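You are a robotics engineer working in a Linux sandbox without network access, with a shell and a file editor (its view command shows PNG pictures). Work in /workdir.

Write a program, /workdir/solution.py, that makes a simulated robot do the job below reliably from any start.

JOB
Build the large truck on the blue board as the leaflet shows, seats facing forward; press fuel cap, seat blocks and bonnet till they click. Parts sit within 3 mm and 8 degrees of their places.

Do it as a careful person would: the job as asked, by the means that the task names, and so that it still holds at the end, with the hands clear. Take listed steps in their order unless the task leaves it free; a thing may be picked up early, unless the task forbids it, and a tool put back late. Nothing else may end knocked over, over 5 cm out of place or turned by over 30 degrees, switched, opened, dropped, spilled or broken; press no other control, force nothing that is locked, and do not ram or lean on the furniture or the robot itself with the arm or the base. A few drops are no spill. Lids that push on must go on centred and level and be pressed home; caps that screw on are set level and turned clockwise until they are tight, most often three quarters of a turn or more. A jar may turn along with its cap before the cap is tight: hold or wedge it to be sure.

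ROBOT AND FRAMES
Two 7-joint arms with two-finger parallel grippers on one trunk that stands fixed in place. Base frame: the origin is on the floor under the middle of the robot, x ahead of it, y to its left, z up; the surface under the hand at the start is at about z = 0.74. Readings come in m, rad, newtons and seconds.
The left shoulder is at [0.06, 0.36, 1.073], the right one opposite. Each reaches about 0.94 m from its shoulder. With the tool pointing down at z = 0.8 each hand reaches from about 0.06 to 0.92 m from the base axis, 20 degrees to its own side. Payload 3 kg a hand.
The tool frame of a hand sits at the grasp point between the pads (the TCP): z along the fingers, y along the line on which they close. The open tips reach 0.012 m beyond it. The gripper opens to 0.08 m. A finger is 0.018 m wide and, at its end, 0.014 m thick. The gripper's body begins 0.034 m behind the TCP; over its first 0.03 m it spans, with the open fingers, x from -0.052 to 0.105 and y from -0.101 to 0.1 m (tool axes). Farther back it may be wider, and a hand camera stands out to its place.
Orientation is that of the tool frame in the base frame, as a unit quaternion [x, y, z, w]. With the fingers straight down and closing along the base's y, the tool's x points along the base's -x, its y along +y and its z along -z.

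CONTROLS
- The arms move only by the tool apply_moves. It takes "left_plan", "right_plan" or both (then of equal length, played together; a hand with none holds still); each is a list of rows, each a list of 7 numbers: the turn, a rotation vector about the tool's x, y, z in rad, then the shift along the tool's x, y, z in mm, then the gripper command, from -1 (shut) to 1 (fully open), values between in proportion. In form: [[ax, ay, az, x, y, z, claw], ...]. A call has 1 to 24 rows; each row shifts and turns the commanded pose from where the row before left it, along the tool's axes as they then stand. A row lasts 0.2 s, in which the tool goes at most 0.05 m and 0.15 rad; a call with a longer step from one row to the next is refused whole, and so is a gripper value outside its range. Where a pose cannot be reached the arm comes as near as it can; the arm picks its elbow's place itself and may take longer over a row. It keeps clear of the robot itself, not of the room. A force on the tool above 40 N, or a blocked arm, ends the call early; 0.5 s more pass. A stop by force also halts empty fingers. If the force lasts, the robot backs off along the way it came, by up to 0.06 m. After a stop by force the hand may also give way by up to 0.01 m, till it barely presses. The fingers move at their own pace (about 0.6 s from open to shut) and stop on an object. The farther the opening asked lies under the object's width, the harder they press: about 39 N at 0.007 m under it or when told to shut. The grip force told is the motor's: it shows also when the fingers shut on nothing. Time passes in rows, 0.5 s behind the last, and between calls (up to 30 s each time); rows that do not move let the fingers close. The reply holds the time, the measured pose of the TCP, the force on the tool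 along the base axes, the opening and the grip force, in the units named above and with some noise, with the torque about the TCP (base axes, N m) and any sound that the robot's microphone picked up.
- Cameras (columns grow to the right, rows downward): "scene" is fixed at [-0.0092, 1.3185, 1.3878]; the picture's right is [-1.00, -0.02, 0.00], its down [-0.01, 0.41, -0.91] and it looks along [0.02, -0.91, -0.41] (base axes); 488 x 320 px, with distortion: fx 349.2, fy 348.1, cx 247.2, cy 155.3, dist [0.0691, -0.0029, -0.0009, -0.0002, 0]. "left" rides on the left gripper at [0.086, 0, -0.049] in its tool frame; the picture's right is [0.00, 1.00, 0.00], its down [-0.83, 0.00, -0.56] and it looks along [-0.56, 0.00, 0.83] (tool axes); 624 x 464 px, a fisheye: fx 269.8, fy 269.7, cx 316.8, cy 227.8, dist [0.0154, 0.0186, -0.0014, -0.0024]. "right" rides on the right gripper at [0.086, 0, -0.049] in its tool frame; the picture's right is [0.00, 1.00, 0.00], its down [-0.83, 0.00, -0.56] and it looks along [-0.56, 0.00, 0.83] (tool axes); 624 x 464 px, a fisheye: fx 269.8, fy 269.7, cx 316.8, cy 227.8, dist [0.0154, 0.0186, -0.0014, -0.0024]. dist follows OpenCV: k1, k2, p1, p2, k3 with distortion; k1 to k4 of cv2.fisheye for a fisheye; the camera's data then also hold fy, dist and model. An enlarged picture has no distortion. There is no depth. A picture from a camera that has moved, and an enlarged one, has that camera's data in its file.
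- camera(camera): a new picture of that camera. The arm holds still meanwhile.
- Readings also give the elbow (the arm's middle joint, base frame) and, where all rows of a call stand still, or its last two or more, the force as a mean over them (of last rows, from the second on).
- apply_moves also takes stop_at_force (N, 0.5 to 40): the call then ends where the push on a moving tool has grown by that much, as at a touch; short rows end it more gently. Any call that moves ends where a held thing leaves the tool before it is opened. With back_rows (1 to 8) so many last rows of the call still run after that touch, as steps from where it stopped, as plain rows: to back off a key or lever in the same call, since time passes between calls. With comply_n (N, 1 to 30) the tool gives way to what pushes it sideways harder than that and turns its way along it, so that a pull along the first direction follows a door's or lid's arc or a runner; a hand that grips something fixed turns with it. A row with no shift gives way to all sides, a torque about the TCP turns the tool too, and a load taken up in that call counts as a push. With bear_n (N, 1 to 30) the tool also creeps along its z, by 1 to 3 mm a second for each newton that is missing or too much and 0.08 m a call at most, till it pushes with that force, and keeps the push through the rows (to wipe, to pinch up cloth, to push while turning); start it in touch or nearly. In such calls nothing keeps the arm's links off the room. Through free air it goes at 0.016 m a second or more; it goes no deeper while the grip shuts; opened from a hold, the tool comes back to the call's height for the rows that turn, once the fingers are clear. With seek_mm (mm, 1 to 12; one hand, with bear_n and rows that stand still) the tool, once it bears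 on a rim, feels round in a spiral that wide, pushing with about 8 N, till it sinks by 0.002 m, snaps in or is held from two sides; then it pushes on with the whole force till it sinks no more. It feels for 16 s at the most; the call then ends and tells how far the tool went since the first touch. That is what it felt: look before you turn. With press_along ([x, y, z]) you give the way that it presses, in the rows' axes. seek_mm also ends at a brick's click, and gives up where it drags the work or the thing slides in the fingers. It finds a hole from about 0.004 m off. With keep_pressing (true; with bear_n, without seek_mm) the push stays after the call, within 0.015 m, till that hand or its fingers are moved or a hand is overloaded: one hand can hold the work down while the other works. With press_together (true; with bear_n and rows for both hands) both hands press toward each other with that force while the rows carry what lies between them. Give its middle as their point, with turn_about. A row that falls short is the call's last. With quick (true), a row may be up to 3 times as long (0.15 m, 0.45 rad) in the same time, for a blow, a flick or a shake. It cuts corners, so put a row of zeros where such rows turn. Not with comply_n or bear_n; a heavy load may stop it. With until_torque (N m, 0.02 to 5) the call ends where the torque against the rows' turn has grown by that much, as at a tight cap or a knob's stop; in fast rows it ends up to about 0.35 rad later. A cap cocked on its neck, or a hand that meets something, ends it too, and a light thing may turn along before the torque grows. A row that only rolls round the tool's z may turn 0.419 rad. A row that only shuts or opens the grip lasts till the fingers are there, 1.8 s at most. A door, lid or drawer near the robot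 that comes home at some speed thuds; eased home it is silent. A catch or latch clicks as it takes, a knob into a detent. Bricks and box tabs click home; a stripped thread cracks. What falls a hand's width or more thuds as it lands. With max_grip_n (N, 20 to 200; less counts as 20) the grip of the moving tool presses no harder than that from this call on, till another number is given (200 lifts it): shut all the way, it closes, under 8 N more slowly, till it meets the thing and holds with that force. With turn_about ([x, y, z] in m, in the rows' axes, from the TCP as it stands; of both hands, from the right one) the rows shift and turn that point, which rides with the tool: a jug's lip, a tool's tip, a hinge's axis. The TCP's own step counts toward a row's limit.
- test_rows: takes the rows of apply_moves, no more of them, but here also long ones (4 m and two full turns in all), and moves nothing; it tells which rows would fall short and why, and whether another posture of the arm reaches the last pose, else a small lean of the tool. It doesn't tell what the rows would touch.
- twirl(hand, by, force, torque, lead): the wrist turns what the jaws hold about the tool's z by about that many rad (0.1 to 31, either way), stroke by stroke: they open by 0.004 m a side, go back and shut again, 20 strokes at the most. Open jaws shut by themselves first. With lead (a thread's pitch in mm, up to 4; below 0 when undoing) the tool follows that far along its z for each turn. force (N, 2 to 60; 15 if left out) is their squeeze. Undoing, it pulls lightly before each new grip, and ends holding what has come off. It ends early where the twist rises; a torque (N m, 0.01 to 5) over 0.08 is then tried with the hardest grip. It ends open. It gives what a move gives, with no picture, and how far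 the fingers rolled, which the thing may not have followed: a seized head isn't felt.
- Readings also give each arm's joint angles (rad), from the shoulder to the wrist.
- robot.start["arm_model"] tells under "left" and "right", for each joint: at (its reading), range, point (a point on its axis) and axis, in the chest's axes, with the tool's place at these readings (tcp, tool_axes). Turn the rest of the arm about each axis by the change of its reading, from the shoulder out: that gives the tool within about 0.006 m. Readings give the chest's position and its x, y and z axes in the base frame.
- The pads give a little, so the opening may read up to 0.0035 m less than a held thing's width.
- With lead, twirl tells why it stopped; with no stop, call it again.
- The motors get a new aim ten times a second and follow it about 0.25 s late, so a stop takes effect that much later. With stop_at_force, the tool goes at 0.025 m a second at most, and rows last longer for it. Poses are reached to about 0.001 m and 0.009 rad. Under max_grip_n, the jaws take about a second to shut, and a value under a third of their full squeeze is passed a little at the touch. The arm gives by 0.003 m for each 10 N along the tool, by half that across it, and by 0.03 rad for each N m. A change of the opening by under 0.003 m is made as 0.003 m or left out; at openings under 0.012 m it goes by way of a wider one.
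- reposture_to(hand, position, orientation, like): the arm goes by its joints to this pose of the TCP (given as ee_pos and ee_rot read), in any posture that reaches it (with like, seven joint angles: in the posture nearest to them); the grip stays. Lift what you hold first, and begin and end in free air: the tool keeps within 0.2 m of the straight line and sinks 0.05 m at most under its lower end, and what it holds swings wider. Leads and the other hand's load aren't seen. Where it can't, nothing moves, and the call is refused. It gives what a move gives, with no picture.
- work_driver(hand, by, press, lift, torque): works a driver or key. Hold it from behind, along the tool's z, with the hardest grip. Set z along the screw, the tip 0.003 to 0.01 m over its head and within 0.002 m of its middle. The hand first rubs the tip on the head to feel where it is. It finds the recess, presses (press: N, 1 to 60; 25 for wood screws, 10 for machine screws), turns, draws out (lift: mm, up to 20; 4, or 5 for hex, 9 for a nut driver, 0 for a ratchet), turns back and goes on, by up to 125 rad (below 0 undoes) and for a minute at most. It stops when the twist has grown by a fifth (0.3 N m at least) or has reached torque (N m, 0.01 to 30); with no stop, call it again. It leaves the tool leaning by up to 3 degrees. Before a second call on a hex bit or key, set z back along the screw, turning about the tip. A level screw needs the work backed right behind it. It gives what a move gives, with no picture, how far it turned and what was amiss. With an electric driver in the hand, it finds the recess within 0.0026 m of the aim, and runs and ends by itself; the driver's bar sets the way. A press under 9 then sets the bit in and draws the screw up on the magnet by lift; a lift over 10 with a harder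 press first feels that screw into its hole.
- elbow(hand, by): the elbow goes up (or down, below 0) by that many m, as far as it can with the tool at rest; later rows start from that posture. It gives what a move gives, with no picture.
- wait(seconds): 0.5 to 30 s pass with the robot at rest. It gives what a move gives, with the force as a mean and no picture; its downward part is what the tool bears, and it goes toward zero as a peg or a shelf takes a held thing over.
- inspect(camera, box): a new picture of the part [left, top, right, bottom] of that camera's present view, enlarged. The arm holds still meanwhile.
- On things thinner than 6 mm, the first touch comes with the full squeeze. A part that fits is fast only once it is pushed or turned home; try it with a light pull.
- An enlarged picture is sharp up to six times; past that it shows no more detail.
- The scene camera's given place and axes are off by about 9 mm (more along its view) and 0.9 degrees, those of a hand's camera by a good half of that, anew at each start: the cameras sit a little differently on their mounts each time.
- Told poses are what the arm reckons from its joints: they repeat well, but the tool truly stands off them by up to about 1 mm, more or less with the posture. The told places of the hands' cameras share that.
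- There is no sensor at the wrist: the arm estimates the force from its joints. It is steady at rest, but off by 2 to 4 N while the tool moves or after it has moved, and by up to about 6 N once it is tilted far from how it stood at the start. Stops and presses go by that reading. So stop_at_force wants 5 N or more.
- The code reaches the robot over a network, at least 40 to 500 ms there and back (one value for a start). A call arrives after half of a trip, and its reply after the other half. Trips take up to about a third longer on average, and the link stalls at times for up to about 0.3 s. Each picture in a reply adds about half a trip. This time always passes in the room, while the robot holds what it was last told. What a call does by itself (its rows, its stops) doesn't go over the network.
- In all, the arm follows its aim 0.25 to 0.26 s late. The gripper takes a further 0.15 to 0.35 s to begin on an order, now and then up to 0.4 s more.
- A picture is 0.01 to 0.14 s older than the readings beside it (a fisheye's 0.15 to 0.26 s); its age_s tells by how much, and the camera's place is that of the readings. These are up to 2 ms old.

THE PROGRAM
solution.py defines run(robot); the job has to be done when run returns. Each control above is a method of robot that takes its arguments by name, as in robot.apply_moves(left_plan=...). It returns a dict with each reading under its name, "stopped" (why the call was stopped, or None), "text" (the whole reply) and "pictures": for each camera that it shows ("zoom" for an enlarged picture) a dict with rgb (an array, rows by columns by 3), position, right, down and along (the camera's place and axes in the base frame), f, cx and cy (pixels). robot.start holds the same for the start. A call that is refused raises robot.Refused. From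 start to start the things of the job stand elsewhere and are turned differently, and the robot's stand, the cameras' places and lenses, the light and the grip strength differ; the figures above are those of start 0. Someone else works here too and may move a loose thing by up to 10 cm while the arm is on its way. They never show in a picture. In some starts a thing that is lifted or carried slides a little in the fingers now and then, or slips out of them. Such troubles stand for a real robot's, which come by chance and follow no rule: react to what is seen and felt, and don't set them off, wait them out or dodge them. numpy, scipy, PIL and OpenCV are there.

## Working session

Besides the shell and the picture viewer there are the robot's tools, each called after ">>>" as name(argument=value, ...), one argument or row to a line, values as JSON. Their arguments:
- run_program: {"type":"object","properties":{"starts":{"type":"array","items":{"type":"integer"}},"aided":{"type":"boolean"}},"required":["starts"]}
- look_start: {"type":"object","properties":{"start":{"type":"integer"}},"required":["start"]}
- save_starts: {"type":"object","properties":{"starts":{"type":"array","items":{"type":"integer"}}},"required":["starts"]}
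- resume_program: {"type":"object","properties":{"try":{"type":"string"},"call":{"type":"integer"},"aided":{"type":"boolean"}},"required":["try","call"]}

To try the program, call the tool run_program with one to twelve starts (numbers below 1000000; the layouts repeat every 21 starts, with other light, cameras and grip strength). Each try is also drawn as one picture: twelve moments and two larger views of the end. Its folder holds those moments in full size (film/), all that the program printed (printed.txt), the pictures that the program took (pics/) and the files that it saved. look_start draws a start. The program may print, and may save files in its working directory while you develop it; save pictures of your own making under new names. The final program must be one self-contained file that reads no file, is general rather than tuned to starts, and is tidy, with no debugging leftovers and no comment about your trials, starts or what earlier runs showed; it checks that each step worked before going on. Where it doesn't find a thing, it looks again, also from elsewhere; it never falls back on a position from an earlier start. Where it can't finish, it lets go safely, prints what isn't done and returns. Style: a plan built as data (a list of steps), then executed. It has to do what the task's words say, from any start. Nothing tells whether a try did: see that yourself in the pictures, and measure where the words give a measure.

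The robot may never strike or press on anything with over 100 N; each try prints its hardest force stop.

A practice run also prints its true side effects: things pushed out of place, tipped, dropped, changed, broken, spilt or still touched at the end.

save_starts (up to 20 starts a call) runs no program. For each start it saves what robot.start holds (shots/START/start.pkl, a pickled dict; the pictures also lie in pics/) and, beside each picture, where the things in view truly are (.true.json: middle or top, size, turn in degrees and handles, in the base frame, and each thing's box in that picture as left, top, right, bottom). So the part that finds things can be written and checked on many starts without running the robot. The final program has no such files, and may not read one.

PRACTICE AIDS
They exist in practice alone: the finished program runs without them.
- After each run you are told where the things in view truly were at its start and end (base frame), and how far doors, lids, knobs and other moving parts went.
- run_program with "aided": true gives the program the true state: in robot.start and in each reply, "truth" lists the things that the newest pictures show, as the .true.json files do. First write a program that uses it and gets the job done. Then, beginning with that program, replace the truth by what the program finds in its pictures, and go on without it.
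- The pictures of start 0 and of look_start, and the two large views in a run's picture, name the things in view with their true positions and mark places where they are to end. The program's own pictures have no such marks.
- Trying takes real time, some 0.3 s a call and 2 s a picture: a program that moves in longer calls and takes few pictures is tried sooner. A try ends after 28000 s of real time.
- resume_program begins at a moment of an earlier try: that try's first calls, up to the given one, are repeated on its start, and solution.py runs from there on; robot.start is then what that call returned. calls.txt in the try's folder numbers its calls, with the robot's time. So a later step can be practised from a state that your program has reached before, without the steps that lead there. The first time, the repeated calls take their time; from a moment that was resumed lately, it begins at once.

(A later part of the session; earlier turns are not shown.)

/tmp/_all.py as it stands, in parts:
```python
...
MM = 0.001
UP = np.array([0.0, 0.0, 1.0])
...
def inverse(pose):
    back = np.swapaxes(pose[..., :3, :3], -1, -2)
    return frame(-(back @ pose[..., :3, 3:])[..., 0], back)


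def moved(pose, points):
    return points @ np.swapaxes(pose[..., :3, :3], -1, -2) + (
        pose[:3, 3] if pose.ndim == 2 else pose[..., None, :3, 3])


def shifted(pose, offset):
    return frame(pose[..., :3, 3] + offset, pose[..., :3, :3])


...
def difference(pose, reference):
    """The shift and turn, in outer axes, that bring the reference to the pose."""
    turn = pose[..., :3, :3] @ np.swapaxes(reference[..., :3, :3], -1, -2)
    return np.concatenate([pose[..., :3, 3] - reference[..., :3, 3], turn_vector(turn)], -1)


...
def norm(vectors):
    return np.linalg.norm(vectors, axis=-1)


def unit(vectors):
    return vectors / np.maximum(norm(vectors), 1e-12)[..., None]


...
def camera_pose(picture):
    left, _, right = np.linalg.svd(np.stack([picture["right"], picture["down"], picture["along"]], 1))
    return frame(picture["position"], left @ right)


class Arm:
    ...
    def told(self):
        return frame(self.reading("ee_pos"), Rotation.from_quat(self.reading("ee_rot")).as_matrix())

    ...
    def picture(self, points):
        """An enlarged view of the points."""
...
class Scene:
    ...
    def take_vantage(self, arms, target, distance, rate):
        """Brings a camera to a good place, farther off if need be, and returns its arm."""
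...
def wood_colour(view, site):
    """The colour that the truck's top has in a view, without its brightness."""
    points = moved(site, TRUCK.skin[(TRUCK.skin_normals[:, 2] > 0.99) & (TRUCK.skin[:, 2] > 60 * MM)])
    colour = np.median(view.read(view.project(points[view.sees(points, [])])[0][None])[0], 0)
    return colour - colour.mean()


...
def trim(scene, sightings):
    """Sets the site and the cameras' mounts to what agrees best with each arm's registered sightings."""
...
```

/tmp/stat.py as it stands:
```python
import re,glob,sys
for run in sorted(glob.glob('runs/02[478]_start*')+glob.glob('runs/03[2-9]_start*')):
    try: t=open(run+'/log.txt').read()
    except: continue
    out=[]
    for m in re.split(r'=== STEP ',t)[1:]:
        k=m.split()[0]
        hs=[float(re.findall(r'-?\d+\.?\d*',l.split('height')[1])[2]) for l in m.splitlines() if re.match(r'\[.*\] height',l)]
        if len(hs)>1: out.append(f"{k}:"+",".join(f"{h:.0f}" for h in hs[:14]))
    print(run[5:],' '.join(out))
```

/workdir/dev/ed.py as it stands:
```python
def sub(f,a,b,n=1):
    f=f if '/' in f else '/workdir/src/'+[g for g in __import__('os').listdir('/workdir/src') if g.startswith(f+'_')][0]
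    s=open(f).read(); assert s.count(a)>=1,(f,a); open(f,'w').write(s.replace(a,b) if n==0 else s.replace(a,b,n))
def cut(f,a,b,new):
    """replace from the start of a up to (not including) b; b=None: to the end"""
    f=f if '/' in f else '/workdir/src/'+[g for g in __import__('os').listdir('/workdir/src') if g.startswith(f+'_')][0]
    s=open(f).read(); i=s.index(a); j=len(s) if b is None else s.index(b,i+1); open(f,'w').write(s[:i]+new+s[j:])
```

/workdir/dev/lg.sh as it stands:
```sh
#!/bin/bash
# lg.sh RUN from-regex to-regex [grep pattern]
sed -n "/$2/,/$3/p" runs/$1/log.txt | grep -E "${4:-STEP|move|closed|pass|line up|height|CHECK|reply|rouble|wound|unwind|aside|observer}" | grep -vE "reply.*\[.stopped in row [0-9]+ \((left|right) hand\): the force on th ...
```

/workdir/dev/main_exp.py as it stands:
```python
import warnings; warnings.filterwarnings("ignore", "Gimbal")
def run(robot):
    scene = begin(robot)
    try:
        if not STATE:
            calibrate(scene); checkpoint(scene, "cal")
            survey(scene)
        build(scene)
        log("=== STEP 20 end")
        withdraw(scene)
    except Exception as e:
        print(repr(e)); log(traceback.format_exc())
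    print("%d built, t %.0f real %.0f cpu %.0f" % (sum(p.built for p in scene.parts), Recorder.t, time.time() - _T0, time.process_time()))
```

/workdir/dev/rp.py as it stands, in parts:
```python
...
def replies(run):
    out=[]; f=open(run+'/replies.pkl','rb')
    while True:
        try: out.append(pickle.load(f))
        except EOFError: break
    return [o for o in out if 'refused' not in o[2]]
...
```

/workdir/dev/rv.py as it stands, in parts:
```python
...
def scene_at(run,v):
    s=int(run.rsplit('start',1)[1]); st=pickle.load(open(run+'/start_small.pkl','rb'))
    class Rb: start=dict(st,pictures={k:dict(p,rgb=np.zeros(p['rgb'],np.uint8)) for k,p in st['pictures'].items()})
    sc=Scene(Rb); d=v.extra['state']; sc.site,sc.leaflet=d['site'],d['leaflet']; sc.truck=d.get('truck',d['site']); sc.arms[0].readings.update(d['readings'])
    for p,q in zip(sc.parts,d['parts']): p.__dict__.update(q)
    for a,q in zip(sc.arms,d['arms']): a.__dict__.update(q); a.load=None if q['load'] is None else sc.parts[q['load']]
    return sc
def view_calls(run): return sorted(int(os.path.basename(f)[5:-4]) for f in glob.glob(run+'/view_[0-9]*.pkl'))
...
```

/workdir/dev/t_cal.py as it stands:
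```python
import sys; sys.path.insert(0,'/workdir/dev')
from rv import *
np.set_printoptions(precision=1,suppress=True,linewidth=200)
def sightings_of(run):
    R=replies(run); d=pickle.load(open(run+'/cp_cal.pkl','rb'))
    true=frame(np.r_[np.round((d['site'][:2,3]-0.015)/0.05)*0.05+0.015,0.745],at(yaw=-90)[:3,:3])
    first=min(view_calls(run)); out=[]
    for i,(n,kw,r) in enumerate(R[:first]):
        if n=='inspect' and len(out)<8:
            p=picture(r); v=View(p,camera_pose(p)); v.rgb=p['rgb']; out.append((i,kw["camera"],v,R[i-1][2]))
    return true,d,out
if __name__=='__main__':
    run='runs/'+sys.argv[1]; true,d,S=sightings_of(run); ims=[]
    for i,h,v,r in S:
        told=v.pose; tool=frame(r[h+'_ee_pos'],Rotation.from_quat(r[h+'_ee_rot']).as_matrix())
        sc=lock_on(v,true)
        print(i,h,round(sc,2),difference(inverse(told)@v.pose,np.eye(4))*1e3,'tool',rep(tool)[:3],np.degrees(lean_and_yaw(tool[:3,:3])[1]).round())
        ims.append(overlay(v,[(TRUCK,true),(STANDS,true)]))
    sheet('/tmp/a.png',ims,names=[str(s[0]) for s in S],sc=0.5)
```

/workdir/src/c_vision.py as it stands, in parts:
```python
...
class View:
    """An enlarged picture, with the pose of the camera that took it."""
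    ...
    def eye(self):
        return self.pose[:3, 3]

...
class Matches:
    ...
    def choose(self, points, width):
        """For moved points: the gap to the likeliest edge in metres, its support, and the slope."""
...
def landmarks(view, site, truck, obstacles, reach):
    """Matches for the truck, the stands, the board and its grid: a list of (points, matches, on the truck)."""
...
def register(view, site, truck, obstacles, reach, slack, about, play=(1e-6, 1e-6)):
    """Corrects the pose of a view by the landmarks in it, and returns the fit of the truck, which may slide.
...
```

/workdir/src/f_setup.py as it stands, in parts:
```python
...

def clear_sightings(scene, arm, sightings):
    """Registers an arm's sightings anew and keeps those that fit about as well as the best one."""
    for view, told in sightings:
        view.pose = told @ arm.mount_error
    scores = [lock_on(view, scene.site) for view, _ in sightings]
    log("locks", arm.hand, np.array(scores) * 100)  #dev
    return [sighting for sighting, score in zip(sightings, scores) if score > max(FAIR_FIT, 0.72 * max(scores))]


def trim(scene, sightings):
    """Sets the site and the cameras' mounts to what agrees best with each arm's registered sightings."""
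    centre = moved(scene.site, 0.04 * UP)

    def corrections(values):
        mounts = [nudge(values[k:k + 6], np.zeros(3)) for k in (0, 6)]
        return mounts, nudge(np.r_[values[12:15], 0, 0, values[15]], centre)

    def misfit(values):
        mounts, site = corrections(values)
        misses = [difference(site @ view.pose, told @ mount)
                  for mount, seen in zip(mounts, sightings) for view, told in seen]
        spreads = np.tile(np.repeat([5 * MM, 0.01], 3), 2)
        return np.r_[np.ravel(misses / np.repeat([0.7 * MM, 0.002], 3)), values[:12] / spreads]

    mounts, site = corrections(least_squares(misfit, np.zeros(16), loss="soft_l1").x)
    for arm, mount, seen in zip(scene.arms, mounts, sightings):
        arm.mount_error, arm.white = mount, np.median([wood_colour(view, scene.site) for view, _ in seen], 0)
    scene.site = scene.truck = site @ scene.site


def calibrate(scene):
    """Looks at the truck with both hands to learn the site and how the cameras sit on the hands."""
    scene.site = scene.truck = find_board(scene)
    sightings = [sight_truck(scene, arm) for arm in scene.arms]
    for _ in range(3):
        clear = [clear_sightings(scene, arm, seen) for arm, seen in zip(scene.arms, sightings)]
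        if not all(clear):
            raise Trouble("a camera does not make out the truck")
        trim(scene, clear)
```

```bash
cd /workdir; export OMP_NUM_THREADS=1 OPENBLAS_NUM_THREADS=1; PYTHONPATH=dev python3 - <<'E'
from ed import *
sub('f','''    for arm, mount, seen in zip(scene.arms, mounts, sightings):
        arm.mount_error, arm.white = mount, np.median([wood_colour(view, scene.site) for view, _ in seen], 0)
    scene.site = scene.truck = site @ scene.site
''','''    scene.site = scene.truck = site @ scene.site
    for arm, mount, seen in zip(scene.arms, mounts, sightings):
        arm.mount_error = mount
        for view, _ in seen:
            view.pose = site @ view.pose
''')
sub('f','''    for _ in range(3):
        clear =''','''    for _ in range(2):
        clear =''')
sub('f','''        trim(scene, clear)
''','''        trim(scene, clear)
    for arm, seen in zip(scene.arms, clear):
        arm.white = np.median([wood_colour(view, scene.site) for view, _ in seen], 0)
        seen += sight_board_end(scene, arm)
    trim(scene, clear)
''')
sub('f','''def clear_sightings(''','''def sight_board_end(scene, arm):
    """Registered sightings of the board's end on an arm's own side; they tell how the board is turned."""
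    sightings = []
    for target in moved(scene.site, np.array([(-330 * arm.side, y, 0) for y in (-110, 30)]) * MM):
        try:
            scene.take_vantage([arm], target, 0.28, lambda eyes: 30 * (1 - unit(eyes - target) @ UP))
        except Trouble:
            continue
        view = arm.picture(target + 0.15 * np.vstack([np.eye(3)[:2], -np.eye(3)[:2]]))
        sightings.append((view, view.pose @ inverse(arm.mount_error)))
        register(view, scene.site, scene.site, [], 7 * MM, (4 * MM, 0.01), view.eye)
    return sightings


def clear_sightings(''')
sub('f','''"""Looks at the truck with both hands to learn''','''"""Looks at the truck and the board with both hands to learn''')
E
python3 dev/build.py dev/main_exp.py; python3 dev/lint.py; cat > dev/t_cal3.py <<'E'
import sys; sys.path.insert(0,'/workdir/dev')
from t_cal import *
for name in sys.argv[1:]:
    run='runs/'+name; true,d,S=sightings_of(run); R=replies(run)
    class V: extra=dict(state=d)
    sc=scene_at(run,V); sc.site=sc.truck=d['site']
    sightings=[[(v,v.pose) for i,h,v,r in S if h==arm.hand] for arm in sc.arms]
    clear=[clear_sightings(sc,arm,seen) for arm,seen in zip(sc.arms,sightings)]; trim(sc,clear)
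    out=[(difference(sc.site,true)*1e3)[[0,1,2,5]].round(1).tolist()]
    for c in view_calls(run)[:12]:
        n,kw,r=R[c]; p=picture(r); told=camera_pose(p); k=kw['camera']=='right'; arm=sc.arms[k]
        v=View(p,told@arm.mount_error); X=moved(inverse(true),v.eye)[0]*1e3
        if 170<-X*arm.side and len(clear[k])<8:
            a=v.pose; register(v,sc.site,sc.site,[],7*MM,(4*MM,0.01),v.eye); clear[k].append((v,told)); print('    ',c,round(X),difference(v.pose,a)*1e3)
    m=[a.mount_error for a in sc.arms]; trim(sc,[c[:4]+c[4::2] for c in clear])
    print(name,out,(difference(sc.site,true)*1e3)[[0,1,2,5]],[len(c) for c in clear],flush=True)
E
(python3 dev/t_cal3.py 032_start16 032_start14 032_start15 032_start12 028_start10 028_start11 > /tmp/c1.txt 2>&1 &  python3 dev/t_cal3.py 028_start13 025_start1 025_start7 025_start8 025_start9 024_start4 > /tmp/c2.txt 2>&1; wait); grep -v locks /tmp/c1.txt | head -18; cat /tmp/c1.txt /tmp/c2.txt | grep  start
```

```text
2673 lines
once: ['zlib', 'numpy', 'base64', '__getattr__']
     25 -423 [ 4.7 -1.4  2.1  5.5  7.   0.7]
     27 -414 [ 0.9 -1.   1.3 -0.2 -4.4  0.3]
     29 -247 [ 2.4 -5.5  1.4 15.6  2.7 -3.2]
     31 -248 [ 0.6  1.6 -0.9 -3.3 -1.4 -1.1]
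     42 256 [-0.4  1.9  0.2  1.4  0.4  0.3]
     44 260 [-1.8  1.1  0.7  0.2 -3.3  1.2]
     46 426 [-1.5 -0.5  0.8  4.1 -1.  -0.4]
     48 423 [-1.5  1.2  0.8  2.3  1.  -1.2]
032_start16 [[0.9, -0.9, -0.8, -6.7]] [ 0.6 -0.6 -1.6 -2. ] [8, 8]
     27 -420 [ 2.7 -0.6  1.  -0.8  5.2  0.4]
     29 -425 [ 0.3 -0.1  0.4 -2.1 -2.6  1. ]
     31 -259 [-0.2 -1.   0.1  2.  -3.8  0.4]
     33 -260 [ 1.  -0.2 -0.5 -2.1 -2.  -0.1]
     45 253 [-0.7  1.1  0.9 -5.6  3.  -1.4]
     47 254 [-1.6  1.9  0.6 -7.2 -2.2  1.4]
     49 423 [-1.1 -0.2  0.1 -0.9  0.8 -0.7]
     51 421 [-1.1  0.5  1.1 -2.2  2.7 -2.2]
032_start14 [[0.1, 0.2, 0.2, -2.0]] [ 0.2  0.3 -0.4 -0.4] [8, 8]
032_start16 [[0.9, -0.9, -0.8, -6.7]] [ 0.6 -0.6 -1.6 -2. ] [8, 8]
032_start14 [[0.1, 0.2, 0.2, -2.0]] [ 0.2  0.3 -0.4 -0.4] [8, 8]
032_start15 [[-0.1, 0.5, 0.1, -0.5]] [-0.1  0.6  0.   0.2] [8, 6]
032_start12 [[-0.3, -0.2, -0.0, -1.2]] [-0.3 -0.1 -0.3 -0.9] [8, 8]
028_start10 [[0.7, -0.4, 0.0, -3.3]] [ 0.7 -0.5 -0.  -2.5] [8, 8]
028_start11 [[0.4, -0.4, 0.2, -0.2]] [ 0.2 -0.4 -0.2 -1.1] [8, 8]
028_start13 [[-0.4, 0.0, 0.2, -0.8]] [-0.5  0.1 -0.4  0.1] [8, 8]
025_start1 [[-0.6, -0.1, 0.5, -2.4]] [-0.6 -0.1  0.  -1. ] [8, 7]
025_start7 [[0.5, 0.8, -0.1, -0.0]] [ 0.5  0.8 -0.6 -1.1] [8, 8]
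025_start8 [[-0.4, 0.3, 0.8, -2.3]] [-0.1  0.4  0.4 -0.3] [8, 8]
025_start9 [[0.6, 0.6, 0.6, -1.8]] [ 0.4  0.7 -0.  -0.4] [8, 8]
024_start4 [[-0.2, 0.6, 0.3, -1.3]] [-0.2  0.6 -0.3 -0.4] [8, 7]
```

```bash
cd /workdir; export OMP_NUM_THREADS=1 OPENBLAS_NUM_THREADS=1; sed -i 's/7\*MM,(4\*MM,0.01),v.eye/6*MM,(2*MM,0.002),v.eye/' dev/t_cal3.py; (python3 dev/t_cal3.py 032_start16 032_start14 032_start15 032_start12 028_start10 028_start11 > /tmp/c1.txt 2>&1 &  python3 dev/t_cal3.py 028_start13 025_start1 025_start7 025_start8 025_start9 024_start4 > /tmp/c2.txt 2>&1; wait); grep -v locks /tmp/c1.txt | head -9; cat /tmp/c1.txt /tmp/c2.txt | grep  start; python3 dev/rv.py 032_start16 25 29 -n
```

```text
     25 -423 [ 2.9 -0.1  1.   0.8  1.4  0.8]
     27 -414 [ 1.9 -1.   0.8 -0.3 -1.1  0. ]
     29 -247 [ 0.7 -0.9 -0.  -0.4 -2.3  1.9]
     31 -248 [ 0.7  0.8 -0.8 -0.9 -0.6 -0.5]
     42 256 [-0.4  2.   0.2  1.1  0.3  0.2]
     44 260 [-1.2  0.9  0.6  0.8 -1.3  1.2]
     46 426 [-1.1  0.6  1.   0.6  0.3 -0.1]
     48 423 [-1.6  1.6  0.9  0.8  0.4 -0.6]
032_start16 [[0.9, -0.9, -0.8, -6.7]] [ 0.9 -1.  -1.6 -4.3] [8, 8]
032_start16 [[0.9, -0.9, -0.8, -6.7]] [ 0.9 -1.  -1.6 -4.3] [8, 8]
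032_start14 [[0.1, 0.2, 0.2, -2.0]] [ 0.1  0.4  0.3 -0.2] [8, 8]
032_start15 [[-0.1, 0.5, 0.1, -0.5]] [-0.1  0.5  0.  -0.2] [8, 6]
032_start12 [[-0.3, -0.2, -0.0, -1.2]] [-0.3 -0.   0.  -0.7] [8, 8]
028_start10 [[0.7, -0.4, 0.0, -3.3]] [ 0.7 -0.6 -0.2 -2.7] [8, 8]
028_start11 [[0.4, -0.4, 0.2, -0.2]] [ 0.3 -0.5 -0.  -1.2] [8, 8]
028_start13 [[-0.4, 0.0, 0.2, -0.8]] [-0.6  0.1 -0.2  0.2] [8, 8]
025_start1 [[-0.6, -0.1, 0.5, -2.4]] [-0.6 -0.1  0.2 -0.9] [8, 7]
025_start7 [[0.5, 0.8, -0.1, -0.0]] [ 0.5  0.6 -0.3  0.1] [8, 8]
025_start8 [[-0.4, 0.3, 0.8, -2.3]] [-0.1  0.3  0.4 -0.4] [8, 8]
025_start9 [[0.6, 0.6, 0.6, -1.8]] [ 0.5  0.6  0.1 -0.6] [8, 8]
024_start4 [[-0.2, 0.6, 0.3, -1.3]] [-0.2  0.5 -0.1  0.2] [8, 7]
```

View /tmp/a.png

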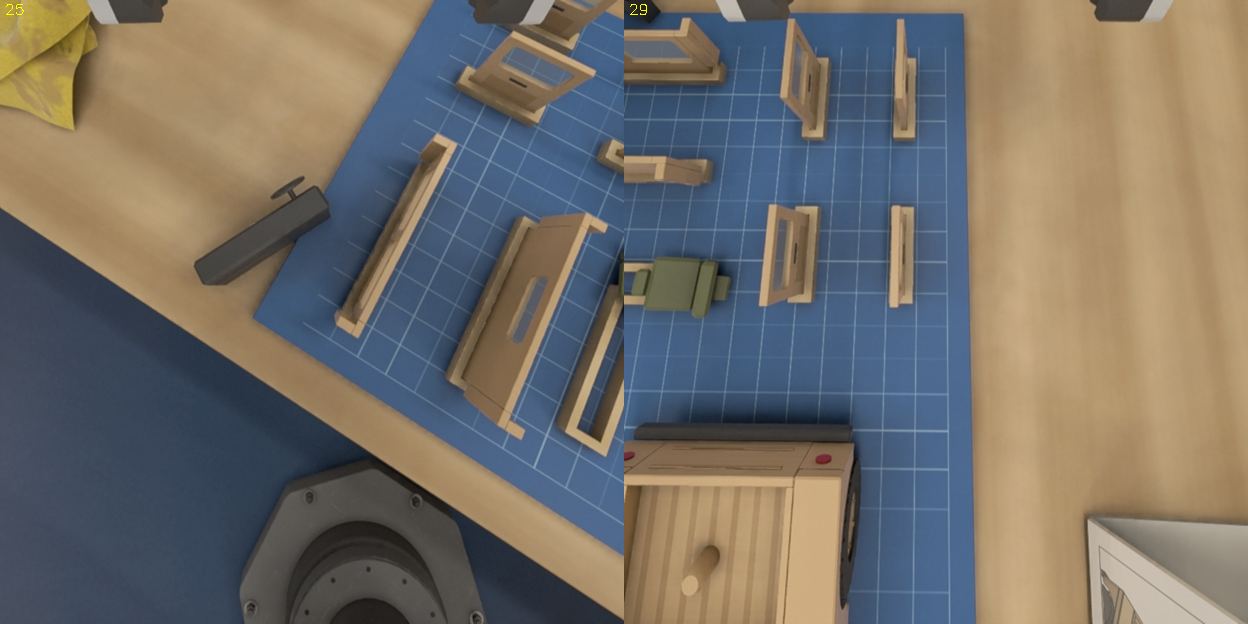

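```bash
cd /workdir; export OMP_NUM_THREADS=1 OPENBLAS_NUM_THREADS=1; cat > dev/t_cal4.py <<'E'
import sys; sys.path.insert(0,'/workdir/dev')
from t_cal import *
import copy
def grid_score(v,site):
    f=landmarks(v,site,site,[],1.5*MM); return np.concatenate([m.choose(p,0.4*MM)[1] for p,m,_ in f]).mean()
for name in sys.argv[1:]:
    run='runs/'+name; true,d,S=sightings_of(run); R=replies(run)
    class V: extra=dict(state=d)
    sc=scene_at(run,V); sc.site=sc.truck=d['site']
    sightings=[[(v,v.pose) for i,h,v,r in S if h==arm.hand] for arm in sc.arms]
    clear=[clear_sightings(sc,arm,seen) for arm,seen in zip(sc.arms,sightings)]; trim(sc,clear)
    site0,m0,p0=sc.site,[a.mount_error for a in sc.arms],[[v.pose for v,_ in c] for c in clear]
    far=[]
    for c in view_calls(run)[:12]:
        n,kw,r=R[c]; p=picture(r); told=camera_pose(p); k=int(kw['camera']=='right'); arm=sc.arms[k]
        v=View(p,told@arm.mount_error); X=moved(inverse(true),v.eye)[0]*1e3; res=[]
        for dx,dy in itertools.product((0,-3,3),(0,-3,3)):
            v.pose=shifted(told@arm.mount_error,(dx*MM,dy*MM,0)); register(v,site0,site0,[],3*MM,(3*MM,0.003),v.eye); res.append((grid_score(v,site0),inverse(site0)@v.pose))
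        far.append((k,X,v,told,max(res,key=lambda r:r[0])[1]))
    def errors():
        e=[]
        for k,X,v,told,rel in far:
            pt=np.r_[rel[:2,3],0]; e.append(norm((moved(inverse(sc.site)@told@sc.arms[k].mount_error@inverse(rel),pt)-pt)[:2])*1e3)
        return np.array(e)
    print(name,'none',errors())
    for label,reach,slack in (('a',7,(4,.01)),('b',6,(2,.002)),('c',5,(3,.004)),('multi',0,0)):
        sc.site=sc.truck=site0
        for a,m in zip(sc.arms,m0): a.mount_error=m
        for c,ps in zip(clear,p0):
            for (v,_),p in zip(c,ps): v.pose=p
        cl=[list(c) for c in clear]
        for k,X,v,told,rel in far:
            if 170<-X*sc.arms[k].side:
                v.pose=told@m0[k]
                if reach: register(v,site0,site0,[],reach*MM,(slack[0]*MM,slack[1]),v.eye)
                else: v.pose=site0@rel
                cl[k].append((v,told))
        trim(sc,[c[:4]+c[4::2] for c in cl]); e=errors()
        print('     ',label,e,'max %.1f rms %.2f'%(e.max(),np.sqrt((e**2).mean())),flush=True)
E
(python3 dev/t_cal4.py 032_start16 032_start14 > /tmp/c1.txt 2>&1 &  python3 dev/t_cal4.py 028_start10 025_start1 > /tmp/c2.txt 2>&1; wait); cat /tmp/c1.txt /tmp/c2.txt | grep -v locks
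```

```text
032_start16 none [2.6 2.5 1.7 1.2 0.2 0.8 1.1 1.7 2.4 1.4 1.4 2.6]
      a [0.6 0.4 0.5 1.1 0.8 0.8 1.3 0.7 1.3 1.3 0.9 1. ] max 1.3 rms 0.95
      b [1.8 1.2 0.8 0.5 0.2 0.2 0.6 0.6 1.2 0.7 0.3 1.1] max 1.8 rms 0.89
      c [1.9 1.2 0.7 0.7 0.1 0.1 0.7 0.8 1.3 0.8 0.4 1.2] max 1.9 rms 0.96
      multi [1.9 1.1 0.7 0.7 0.1 0.2 0.6 0.7 1.2 0.7 0.3 1. ] max 1.9 rms 0.90
032_start14 none [1.5 1.3 1.  1.7 1.3 1.1 1.  1.1 1.6 1.  1.4 1.8]
      a [1.1 0.3 0.4 1.2 1.  0.9 0.5 0.7 1.1 0.1 0.3 0.8] max 1.2 rms 0.79
      b [0.9 0.3 0.2 1.2 1.  0.7 0.6 0.6 0.9 0.3 0.3 0.7] max 1.2 rms 0.70
      c [1.  0.3 0.3 1.2 1.  0.8 0.5 0.7 1.  0.2 0.2 0.7] max 1.2 rms 0.73
      multi [0.9 0.1 0.3 1.1 1.  0.8 0.6 0.6 0.9 0.2 0.2 0.7] max 1.1 rms 0.70
028_start10 none [0.9 0.8 1.  1.4 0.6 0.4 0.9 0.8 1.3 1.2 0.8 1.2]
      a [0.5 0.6 0.9 0.9 0.2 0.6 1.  0.5 0.8 1.  0.4 0.7] max 1.0 rms 0.72
      b [0.6 0.8 0.7 0.9 0.2 0.7 1.1 0.4 0.6 0.7 0.2 0.5] max 1.1 rms 0.66
      c [0.6 0.7 0.7 0.9 0.2 0.7 1.1 0.4 0.7 0.8 0.3 0.5] max 1.1 rms 0.68
      multi [0.6 0.7 0.7 0.9 0.2 0.7 1.1 0.4 0.7 0.8 0.3 0.6] max 1.1 rms 0.68
025_start1 none [1.4 1.3 0.6 1.9 0.9 0.3 0.4 0.8 0.5 1.  1.3 0.9]
      a [1.  0.7 0.5 1.7 1.1 0.2 0.8 1.1 1.1 0.4 0.5 0.1] max 1.7 rms 0.88
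      b [0.9 0.6 0.6 1.6 1.  0.1 0.8 1.1 1.1 0.4 0.4 0.1] max 1.6 rms 0.84
      c [0.9 0.7 0.5 1.7 1.1 0.2 0.8 1.1 1.1 0.4 0.4 0. ] max 1.7 rms 0.87
      multi [0.8 0.5 0.5 1.6 1.1 0.2 1.  1.2 1.3 0.3 0.2 0.1] max 1.6 rms 0.89
```

```bash
cd /workdir; export OMP_NUM_THREADS=1 OPENBLAS_NUM_THREADS=1; PYTHONPATH=dev python3 - <<'E'
from ed import *
sub('f','[], 7 * MM, (4 * MM, 0.01), view.eye)','[], 6 * MM, (3 * MM, 0.003), view.eye)')
E
python3 dev/build.py dev/main_exp.py; python3 dev/lint.py; awk 'length>120' src/*.py | grep -v '#dev' | head; df -h /workdir | tail -1
```

```text
2673 lines
once: ['base64', '__getattr__', 'zlib', 'numpy']
/dev/vda        252G  8.5G   73G  11% /
```

>>> run_program(
  starts=[16,17,18,19],
)

```text
start 16: the program ran to its end; ended at 1507 s after 729 calls; force stops 0; side effects: none; picture: runs/034_start16/film.png
truly, at the start (base frame, m): black dashboard middle [0.517, 0.467, 0.769], turned -118.0 degrees; green truck seat middle [0.491, -0.092, 0.76], turned 94.0 degrees; green truck seat middle [0.55, 0.072, 0.772], turned 12.0 degrees; green truck seat middle [0.615, 0.24, 0.766], turned -4.0 degrees; green truck seat middle [0.707, -0.24, 0.76], turned -180.0 degrees; grey engine block middle [0.775, -0.341, 0.754], turned -42.0 degrees; truck windscreen middle [0.555, 0.396, 0.774], turned -90.0 degrees; cab back panel middle [0.555, 0.309, 0.774], turned -90.0 degrees; cab door panel middle [0.75, 0.37, 0.781], turned -90.0 degrees; cab door panel middle [0.75, 0.26, 0.781], turned -90.0 degrees; cab door panel middle [0.685, 0.37, 0.781], turned -90.0 degrees; cab door panel middle [0.685, 0.26, 0.781], turned -90.0 degrees; cab roof middle [0.552, -0.323, 0.756], turned -90.0 degrees; large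 spare tyre middle [0.675, -0.343, 0.755], turned -90.0 degrees; red fuel cap middle [0.495, -0.01, 0.752], turned -123.0 degrees; slotted seat block middle [0.732, -0.276, 0.754], turned 125.0 degrees
truly, at the end (base frame, m): black dashboard middle [0.666, -0.029, 0.804], turned -90.0 degrees; green truck seat middle [0.638, 0.053, 0.813], turned -90.0 degrees; green truck seat middle [0.694, 0.053, 0.813], turned -90.0 degrees; green truck seat middle [0.638, 0.005, 0.813], turned -90.0 degrees; green truck seat middle [0.694, 0.005, 0.813], turned -90.0 degrees; grey engine block middle [0.666, -0.091, 0.8], turned 91.0 degrees; truck windscreen middle [0.666, -0.046, 0.822], turned -90.0 degrees; cab back panel middle [0.666, 0.077, 0.822], turned -90.0 degrees; cab door panel middle [0.723, 0.043, 0.813], turned -90.0 degrees; cab door panel middle [0.609, 0.043, 0.813], turned -90.0 degrees; cab door panel middle [0.724, -0.013, 0.813], turned -90.0 degrees; cab door panel middle [0.608, -0.013, 0.813], turned -90.0 degrees; cab roof middle [0.667, 0.017, 0.856], turned -90.0 degrees; large spare tyre middle [0.666, 0.123, 0.809], turned -5.0 degrees; red fuel cap middle [0.615, 0.103, 0.818], turned -159.0 degrees; slotted seat block middle [0.638, 0.005, 0.786], turned 90.0 degrees
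dashboard: the dashboard was not where it had been
seat: the seat was not where it had been
20 built, t 1507 real 1627 cpu 301

start 17: the program ran to its end; ended at 1556 s after 755 calls; force stops 0; side effects: none; picture: runs/034_start17/film.png
truly, at the start (base frame, m): black dashboard middle [0.405, 0.197, 0.772], turned -90.0 degrees; green truck seat middle [0.405, 0.145, 0.76], turned 3.0 degrees; green truck seat middle [0.53, -0.239, 0.76], turned -23.0 degrees; green truck seat middle [0.67, 0.092, 0.755], turned 149.0 degrees; green truck seat middle [0.394, 0.041, 0.772], turned 3.0 degrees; grey engine block middle [0.626, -0.467, 0.754], turned -117.0 degrees; truck windscreen middle [0.405, 0.346, 0.774], turned -90.0 degrees; cab back panel middle [0.405, 0.259, 0.774], turned -90.0 degrees; cab door panel middle [0.6, 0.32, 0.781], turned -90.0 degrees; cab door panel middle [0.6, 0.21, 0.781], turned -90.0 degrees; cab door panel middle [0.535, 0.32, 0.781], turned -90.0 degrees; cab door panel middle [0.535, 0.21, 0.781], turned -90.0 degrees; cab roof middle [0.402, -0.373, 0.756], turned -90.0 degrees; large spare tyre middle [0.63, -0.338, 0.755], turned -133.0 degrees; red fuel cap middle [0.32, -0.096, 0.752], turned 121.0 degrees; slotted seat block middle [0.529, -0.304, 0.754], turned 88.0 degrees
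truly, at the end (base frame, m): black dashboard middle [0.515, -0.079, 0.804], turned -90.0 degrees; green truck seat middle [0.487, 0.003, 0.813], turned -90.0 degrees; green truck seat middle [0.543, -0.045, 0.813], turned -89.0 degrees; green truck seat middle [0.487, -0.045, 0.813], turned -89.0 degrees; green truck seat middle [0.543, 0.003, 0.813], turned -90.0 degrees; grey engine block middle [0.516, -0.141, 0.8], turned -90.0 degrees; truck windscreen middle [0.515, -0.096, 0.822], turned -90.0 degrees; cab back panel middle [0.515, 0.026, 0.822], turned -90.0 degrees; cab door panel middle [0.573, -0.063, 0.813], turned -90.0 degrees; cab door panel middle [0.458, -0.063, 0.813], turned -90.0 degrees; cab door panel middle [0.572, -0.007, 0.813], turned -90.0 degrees; cab door panel middle [0.458, -0.008, 0.813], turned -90.0 degrees; cab roof middle [0.516, -0.035, 0.856], turned -90.0 degrees; large spare tyre middle [0.515, 0.072, 0.809], turned -51.0 degrees; red fuel cap middle [0.464, 0.053, 0.818], turned -56.0 degrees; slotted seat block middle [0.543, 0.003, 0.786], turned 90.0 degrees
seat block: the left hand has no clear way
20 built, t 1556 real 1658 cpu 291

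start 18: the program ran to its end; ended at 1614 s after 750 calls; force stops 0; side effects: none; picture: runs/034_start18/film.png
truly, at the start (base frame, m): black dashboard middle [0.333, 0.252, 0.772], turned 123.0 degrees; green truck seat middle [0.447, 0.195, 0.76], turned 119.0 degrees; green truck seat middle [0.385, -0.085, 0.76], turned -157.0 degrees; green truck seat middle [0.402, 0.035, 0.772], turned 34.0 degrees; green truck seat middle [0.603, -0.135, 0.76], turned 43.0 degrees; grey engine block middle [0.428, -0.254, 0.754], turned -31.0 degrees; truck windscreen middle [0.405, 0.396, 0.774], turned -90.0 degrees; cab back panel middle [0.405, 0.309, 0.774], turned -90.0 degrees; cab door panel middle [0.6, 0.37, 0.781], turned -90.0 degrees; cab door panel middle [0.6, 0.26, 0.781], turned -90.0 degrees; cab door panel middle [0.535, 0.37, 0.781], turned -90.0 degrees; cab door panel middle [0.535, 0.26, 0.781], turned -90.0 degrees; cab roof middle [0.39, -0.405, 0.756], turned -19.0 degrees; large spare tyre middle [0.553, -0.408, 0.755], turned 147.0 degrees; red fuel cap middle [0.406, 0.192, 0.752], turned -94.0 degrees; slotted seat block middle [0.623, 0.05, 0.754], turned -31.0 degrees
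truly, at the end (base frame, m): black dashboard middle [0.515, -0.029, 0.804], turned -90.0 degrees; green truck seat middle [0.543, 0.005, 0.813], turned -90.0 degrees; green truck seat middle [0.487, 0.053, 0.813], turned -90.0 degrees; green truck seat middle [0.543, 0.053, 0.813], turned -90.0 degrees; green truck seat middle [0.487, 0.005, 0.813], turned -90.0 degrees; grey engine block middle [0.516, -0.091, 0.8], turned -90.0 degrees; truck windscreen middle [0.515, -0.046, 0.822], turned -90.0 degrees; cab back panel middle [0.515, 0.076, 0.822], turned -90.0 degrees; cab door panel middle [0.573, 0.043, 0.813], turned -90.0 degrees; cab door panel middle [0.458, -0.013, 0.813], turned -90.0 degrees; cab door panel middle [0.572, -0.013, 0.813], turned -90.0 degrees; cab door panel middle [0.458, 0.043, 0.813], turned -90.0 degrees; cab roof middle [0.514, 0.015, 0.856], turned -90.0 degrees; large spare tyre middle [0.515, 0.122, 0.809], turned 145.0 degrees; red fuel cap middle [0.464, 0.103, 0.818], turned 58.0 degrees; slotted seat block middle [0.487, 0.005, 0.786], turned 90.0 degrees
20 built, t 1614 real 1687 cpu 290

start 19: the program ran to its end; ended at 1620 s after 775 calls; force stops 0; side effects: none; picture: runs/034_start19/film.png
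truly, at the start (base frame, m): black dashboard middle [0.405, 0.147, 0.772], turned -90.0 degrees; green truck seat middle [0.425, 0.332, 0.76], turned 112.0 degrees; green truck seat middle [0.556, 0.102, 0.76], turned 175.0 degrees; green truck seat middle [0.339, -0.176, 0.76], turned -3.0 degrees; green truck seat middle [0.351, 0.097, 0.76], turned -143.0 degrees; grey engine block middle [0.585, -0.525, 0.753], turned 162.0 degrees; truck windscreen middle [0.405, 0.296, 0.774], turned -90.0 degrees; cab back panel middle [0.405, 0.209, 0.774], turned -90.0 degrees; cab door panel middle [0.6, 0.27, 0.781], turned -90.0 degrees; cab door panel middle [0.6, 0.16, 0.781], turned -90.0 degrees; cab door panel middle [0.535, 0.27, 0.781], turned -90.0 degrees; cab door panel middle [0.535, 0.16, 0.781], turned -90.0 degrees; cab roof middle [0.39, -0.45, 0.756], turned 67.0 degrees; large spare tyre middle [0.525, -0.443, 0.755], turned -90.0 degrees; red fuel cap middle [0.427, -0.083, 0.752], turned -132.0 degrees; slotted seat block middle [0.634, -0.023, 0.754], turned -141.0 degrees
truly, at the end (base frame, m): black dashboard middle [0.515, -0.13, 0.804], turned -90.0 degrees; green truck seat middle [0.486, -0.048, 0.813], turned -89.0 degrees; green truck seat middle [0.542, -0.096, 0.813], turned -90.0 degrees; green truck seat middle [0.487, -0.096, 0.813], turned -89.0 degrees; green truck seat middle [0.542, -0.048, 0.813], turned -90.0 degrees; grey engine block middle [0.515, -0.192, 0.8], turned -89.0 degrees; truck windscreen middle [0.515, -0.147, 0.822], turned -90.0 degrees; cab back panel middle [0.514, -0.025, 0.822], turned -90.0 degrees; cab door panel middle [0.572, -0.114, 0.813], turned -90.0 degrees; cab door panel middle [0.457,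 -0.114, 0.813], turned -89.0 degrees; cab door panel middle [0.572, -0.058, 0.813], turned -90.0 degrees; cab door panel middle [0.457, -0.058, 0.813], turned -90.0 degrees; cab roof middle [0.514, -0.085, 0.856], turned 90.0 degrees; large spare tyre middle [0.514, 0.022, 0.809], turned -3.0 degrees; red fuel cap middle [0.463, 0.002, 0.818], turned 59.0 degrees; slotted seat block middle [0.487, -0.096, 0.786], turned -90.0 degrees
fuel cap: the fuel cap was not where it had been
20 built, t 1620 real 1687 cpu 298
```

```bash
cd /workdir; python3 /tmp/stat.py | grep ^034 | sed -E 's/ [0-9]+:-?[0-2],-?[0-2]\b//g'; for s in 16 17 18 19; do W=150 bash dev/lg.sh 034_start$s "STEP 18 " "STEP 19 " "move|line up|height|CHECK|load" | tail -8; echo; done; grep -h "locks" runs/034*/log.txt | sed 's/  */ /g' | cut -c1-70; for s in 16 17 19; do grep -B3 -A8 "Trouble" runs/034_start$s/log.txt | grep -E "rouble|identify|refit|move" | cut -c1-170; done
```

```text
034_start16,1,1,1,1,1,1 3:4,1,1,1,2,2,-0,-0,0,0,0,0,0,0,0,0,-0,-0,2,2,0,0,0,0,1,1,0,0,-0,-0,0,0,-0,-0,-0,-0
034_start17,2,2,2,2,1,1,1,1,2,2,2,2,2,2,-0,-0,1,1,1,1 8:9,9,8,0,0,0,-0,-0,2,2,-0,-0,-0,-0,0,0,0,0,1,1,1,1,-0,-0,1,1
034_start18,2,2,1,1,2,2,1,1,2,2,-0,-0,1,1,0,0 8:8,8,9,1,0,0,-0,-0,1,1,0,0,1,1,0,0,-0,-0,0,0,1,1,-0,-0,0,0
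034_start19,1,1,2,2,1,1,1,1,1,1,-0,-0 6:8,0,0,0,1,1,1,1,1,1,-0,-0,1,1,-0,-0,0,0,0,0,0,0,0,0,0,0,-1,-1,-1,-1
[673] move 1.9 [('right', 40, ([0., 0., 24., -135., 0., -180.]))]
[686] load roof 0.4 641 [-0.0 0.4 0.1 -2.4 4.3 0.34]
[686] line up [-0.2 -0.8 19.3 1.1 3.5 7.43]
[689] load roof 0.4 669 [-0.0 -0 -0.1 0.2 -0.0 -0.34]
[689] line up [0.0 -0.7 8.8 1.4 -4.8 -0.36]
[690] height [0.6 1.4 -0.0 3.0 -1.2 -0.36] [-2.5 0.5 1.3]
[695] CHECK roof 0.3 0.3 859 [0.5 1.1 0.1 -6.4 -1.0 -1.75]

[696] move 3.0 [('right', 40, ([-0., 0., 26., -90., 15., -180.]))]
[709] load roof 0.4 656 [0.2 -0.3 -0.3 2.5 -0.3 0.6 ]
[709] line up [-0.5 -0.2 19.0 2.6 -2.3 -3.02]
[712] load roof 0.4 669 [-0.0 -0.6 0.4 2.4 -1.8 1.02]
[712] line up [-0.2 -0.0 8.8 2.4 8.2 -3.18]
[713] height [0.7 -0.0 -0.4 1.5 0.0 5.03] [-0.5 -1.5 -0.7]
[718] CHECK roof 0.4 0.4 926 [0.5 0.3 -0.3 -0.4 1.4 4.96]

[686] move 3.2 [('right', 40, ([-0., 0., 26., 0., 15., 180.]))]
[702] load roof 0.4 553 [-0.2 0.2 -0.1 -6.1 2.3 1.96]
[702] line up [-1.2 0.6 18.5 -3.5 4.9 3.74]
[705] load roof 0.4 587 [0.0 -0.0 -0.1 0.9 -1.2 0.54]
[705] line up [0.3 0.1 8.9 -2.2 4.1 5.06]
[706] height [-0.8 0.1 -0.2 7.6 1.1 -3.88] [-0.4 -1.8 2.5]
[711] CHECK roof 0.3 0.3 887 [-0.8 -0.3 -0.6 -0.6 0.1 -1.38]

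[712] move 3.0 [('right', 40, ([-0., -0., 26., 90., 15., 180.]))]
[724] load roof 0.4 635 [0.0 0.0 0.8 4 1.9 -2.23]
[724] line up [-0.2 0.7 19.4 3.7 -1.7 1.28]
[727] load roof 0.4 619 [0.1 -0.6 -0.7 0.6 -0.5 1.58]
[727] line up [-0.1 0.0 8.7 2.0 -1.4 1.68]
[728] height [0.3 0.1 -0.5 -1.0 -1.4 -5.98] [2.8 0.9 5.1]
[733] CHECK roof 0.4 0.4 908 [-0.2 0.4 -0.2 -1.2 1.8 -7.61]

[26 48s] locks left [52.22 58.44 61.26 57. 52.8 ]
[26 48s] locks right [49.45 58.29 59.57 57.99 54.32]
[26 48s] locks left [52.23 58.45 61.26 57.02 52.89]
[26 48s] locks right [49.43 58.3 59.46 57.96 54.36]
[28 49s] locks left [46.49 48.95 49.68 54.76 50.26]
[28 49s] locks right [56.36 58.75 60.42 63.52 62.46]
[28 49s] locks left [46.49 48.92 49.69 54.84 50.24]
[28 49s] locks right [56.36 58.74 60.41 63.56 62.46]
[28 50s] locks left [41.7 43.79 44.09 49.32 45.95]
[28 50s] locks right [53.17 56.63 60.51 61.2 59.43]
[28 50s] locks left [41.72 43.79 44.09 49.36 46.21]
[28 50s] locks right [53.16 56.69 60.54 61.15 59.44]
[29 52s] locks left [55.5 62.21 62.46 60.75 59.09]
[29 52s] locks right [45.28 47.23 50.84 51.72 51.16]
[29 52s] locks left [55.5 62.24 62.47 60.67 59.21]
[29 52s] locks right [45.3 47.24 50.89 51.71 51.19]
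[201 448s] refit dashboard 0.03 [ -2.01   2.28   0.82  54.06  -4.97 -30.99]
[201 448s] Trouble the dashboard was not where it had been 
[209 460s] identify dashboard True 0.46 [-442.77 -151.27   -2.54  -27.67   -6.77    3.48]
[211 470s] refit dashboard 0.4 [ -0.    -0.16   1.01 -15.08  -1.46   3.26]
[218 486s] refit dashboard 0.61 [ 0.87  0.16 -1.23 11.97 -9.51  0.01]
[225 506s] no vantage 1 <run_path>.Trouble: no camera gets a view of the place
[377 804s] refit seat 0.09 [ -1.02   1.49   1.39 -69.37 -31.87  69.31]
[377 804s] Trouble the seat was not where it had been 
[385 814s] identify seat True 0.44 [ 127.17 -164.64   15.09  116.08  -89.75  -67.75]
[420 910s] no vantage 1 <run_path>.Trouble: no camera gets a view of the place
[468 992s] refit bonnet 0.5 [ 0.18 -0.08  0.16 -5.23  3.49 -2.19]
[477 1015s] no vantage 1 <run_path>.Trouble: no camera gets a view of the place
[493 1042s] refit back panel 0.69 [ 1.11  1.54  1.5  71.27 -8.39  0.81]
[502 1066s] no vantage 1 <run_path>.Trouble: no camera gets a view of the place
[520 1094s] refit windscreen 0.4 [ -1.99   0.67  -1.62 -40.32  17.38   0.96]
[527 1116s] no vantage 1 <run_path>.Trouble: no camera gets a view of the place
[70 180s] refit fuel cap 0.44 [-0.06  0.02  0.35 -2.27 -4.31  4.11]
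[78 197s] no vantage 1 <run_path>.Trouble: no camera gets a view of the place
[156 347s] refit seat block 0.63 [-0.1  -0.04  0.11 -6.73 -2.64 -3.49]
[164 369s] no vantage 1 <run_path>.Trouble: no camera gets a view of the place
[190 419s] refit seat block 0.64 [ -0.14   0.91   0.17 -14.21 -21.59  -7.52]
[196 434s] no vantage 1 <run_path>.Trouble: no camera gets a view of the place
[213 461s] Trouble the left hand has no clear way 
[215 467s] refit seat block 0.56 [  0.35  -0.57   0.21 -12.02  -0.18  -3.57]
[217 472s] refit seat block 0.63 [-1.23  1.14 -1.55 32.37 22.25 -4.58]
[217 472s] move 2.46 [('right', 30, array([ 12.,   0.,  21.,   0.,   0., 180.]))]
[254 552s] refit dashboard 0.68 [ 0.75 -0.1   0.25 -0.32 -9.13 -1.17]
[260 565s] no vantage 1 <run_path>.Trouble: no camera gets a view of the place
[287 611s] refit seat 0.6 [ -0.12   0.01  -0.76   2.24 -16.84  -0.74]
[293 626s] no vantage 1 <run_path>.Trouble: no camera gets a view of the place
[293 626s] no vantage 1.2 <run_path>.Trouble: no camera gets a view of the place
[339 722s] no vantage 1 <run_path>.Trouble: no camera gets a view of the place
[486 1021s] refit bonnet 0.49 [  0.87  -0.24  -0.16  -3.59 -10.9   -0.85]
[494 1042s] no vantage 1 <run_path>.Trouble: no camera gets a view of the place
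[514 1077s] refit back panel 0.49 [  0.73   0.45  -0.69  63.73 -10.76   3.22]
[523 1100s] no vantage 1 <run_path>.Trouble: no camera gets a view of the place
[542 1135s] refit windscreen 0.6 [ -0.13  -2.74   0.63 -67.16   5.49  -1.34]
[549 1156s] no vantage 1 <run_path>.Trouble: no camera gets a view of the place
[67 172s] move 5.97 [('right', 17, array([ -1.,  -1.,  19.,  45., -30., 180.]))]
[70 179s] refit fuel cap 0.0 [ -0.46  -0.29   0.11   4.38 -15.49  -0.15]
[70 179s] Trouble the fuel cap was not where it had been 
[78 189s] identify fuel cap True 0.4 [  56.75 -113.12    0.66  -71.87    1.01    0.04]
[80 199s] refit fuel cap 0.45 [-0.05 -0.19 -0.35 -3.78 17.43 -7.41]
[124 299s] REFUSED reposture_to it found no way there; nothing moved
[124 299s] swing <run_path>.Trouble: the robot refused: it found no way there; nothing moved
[124 299s] REFUSED reposture_to it found no way there; nothing moved
[124 299s] swing <run_path>.Trouble: the robot refused: it found no way there; nothing moved
[308 666s] no vantage 1 <run_path>.Trouble: no camera gets a view of the place
[456 996s] no vantage 1 <run_path>.Trouble: no camera gets a view of the place
[536 1143s] refit back panel 0.61 [ 0.45 -0.61 -0.78 48.16 -4.51  1.55]
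[544 1166s] no vantage 1 <run_path>.Trouble: no camera gets a view of the place
[562 1200s] refit windscreen 0.59 [  0.15  -3.07   0.27 -81.75   2.34  -1.58]
[569 1221s] no vantage 1 <run_path>.Trouble: no camera gets a view of the place
```

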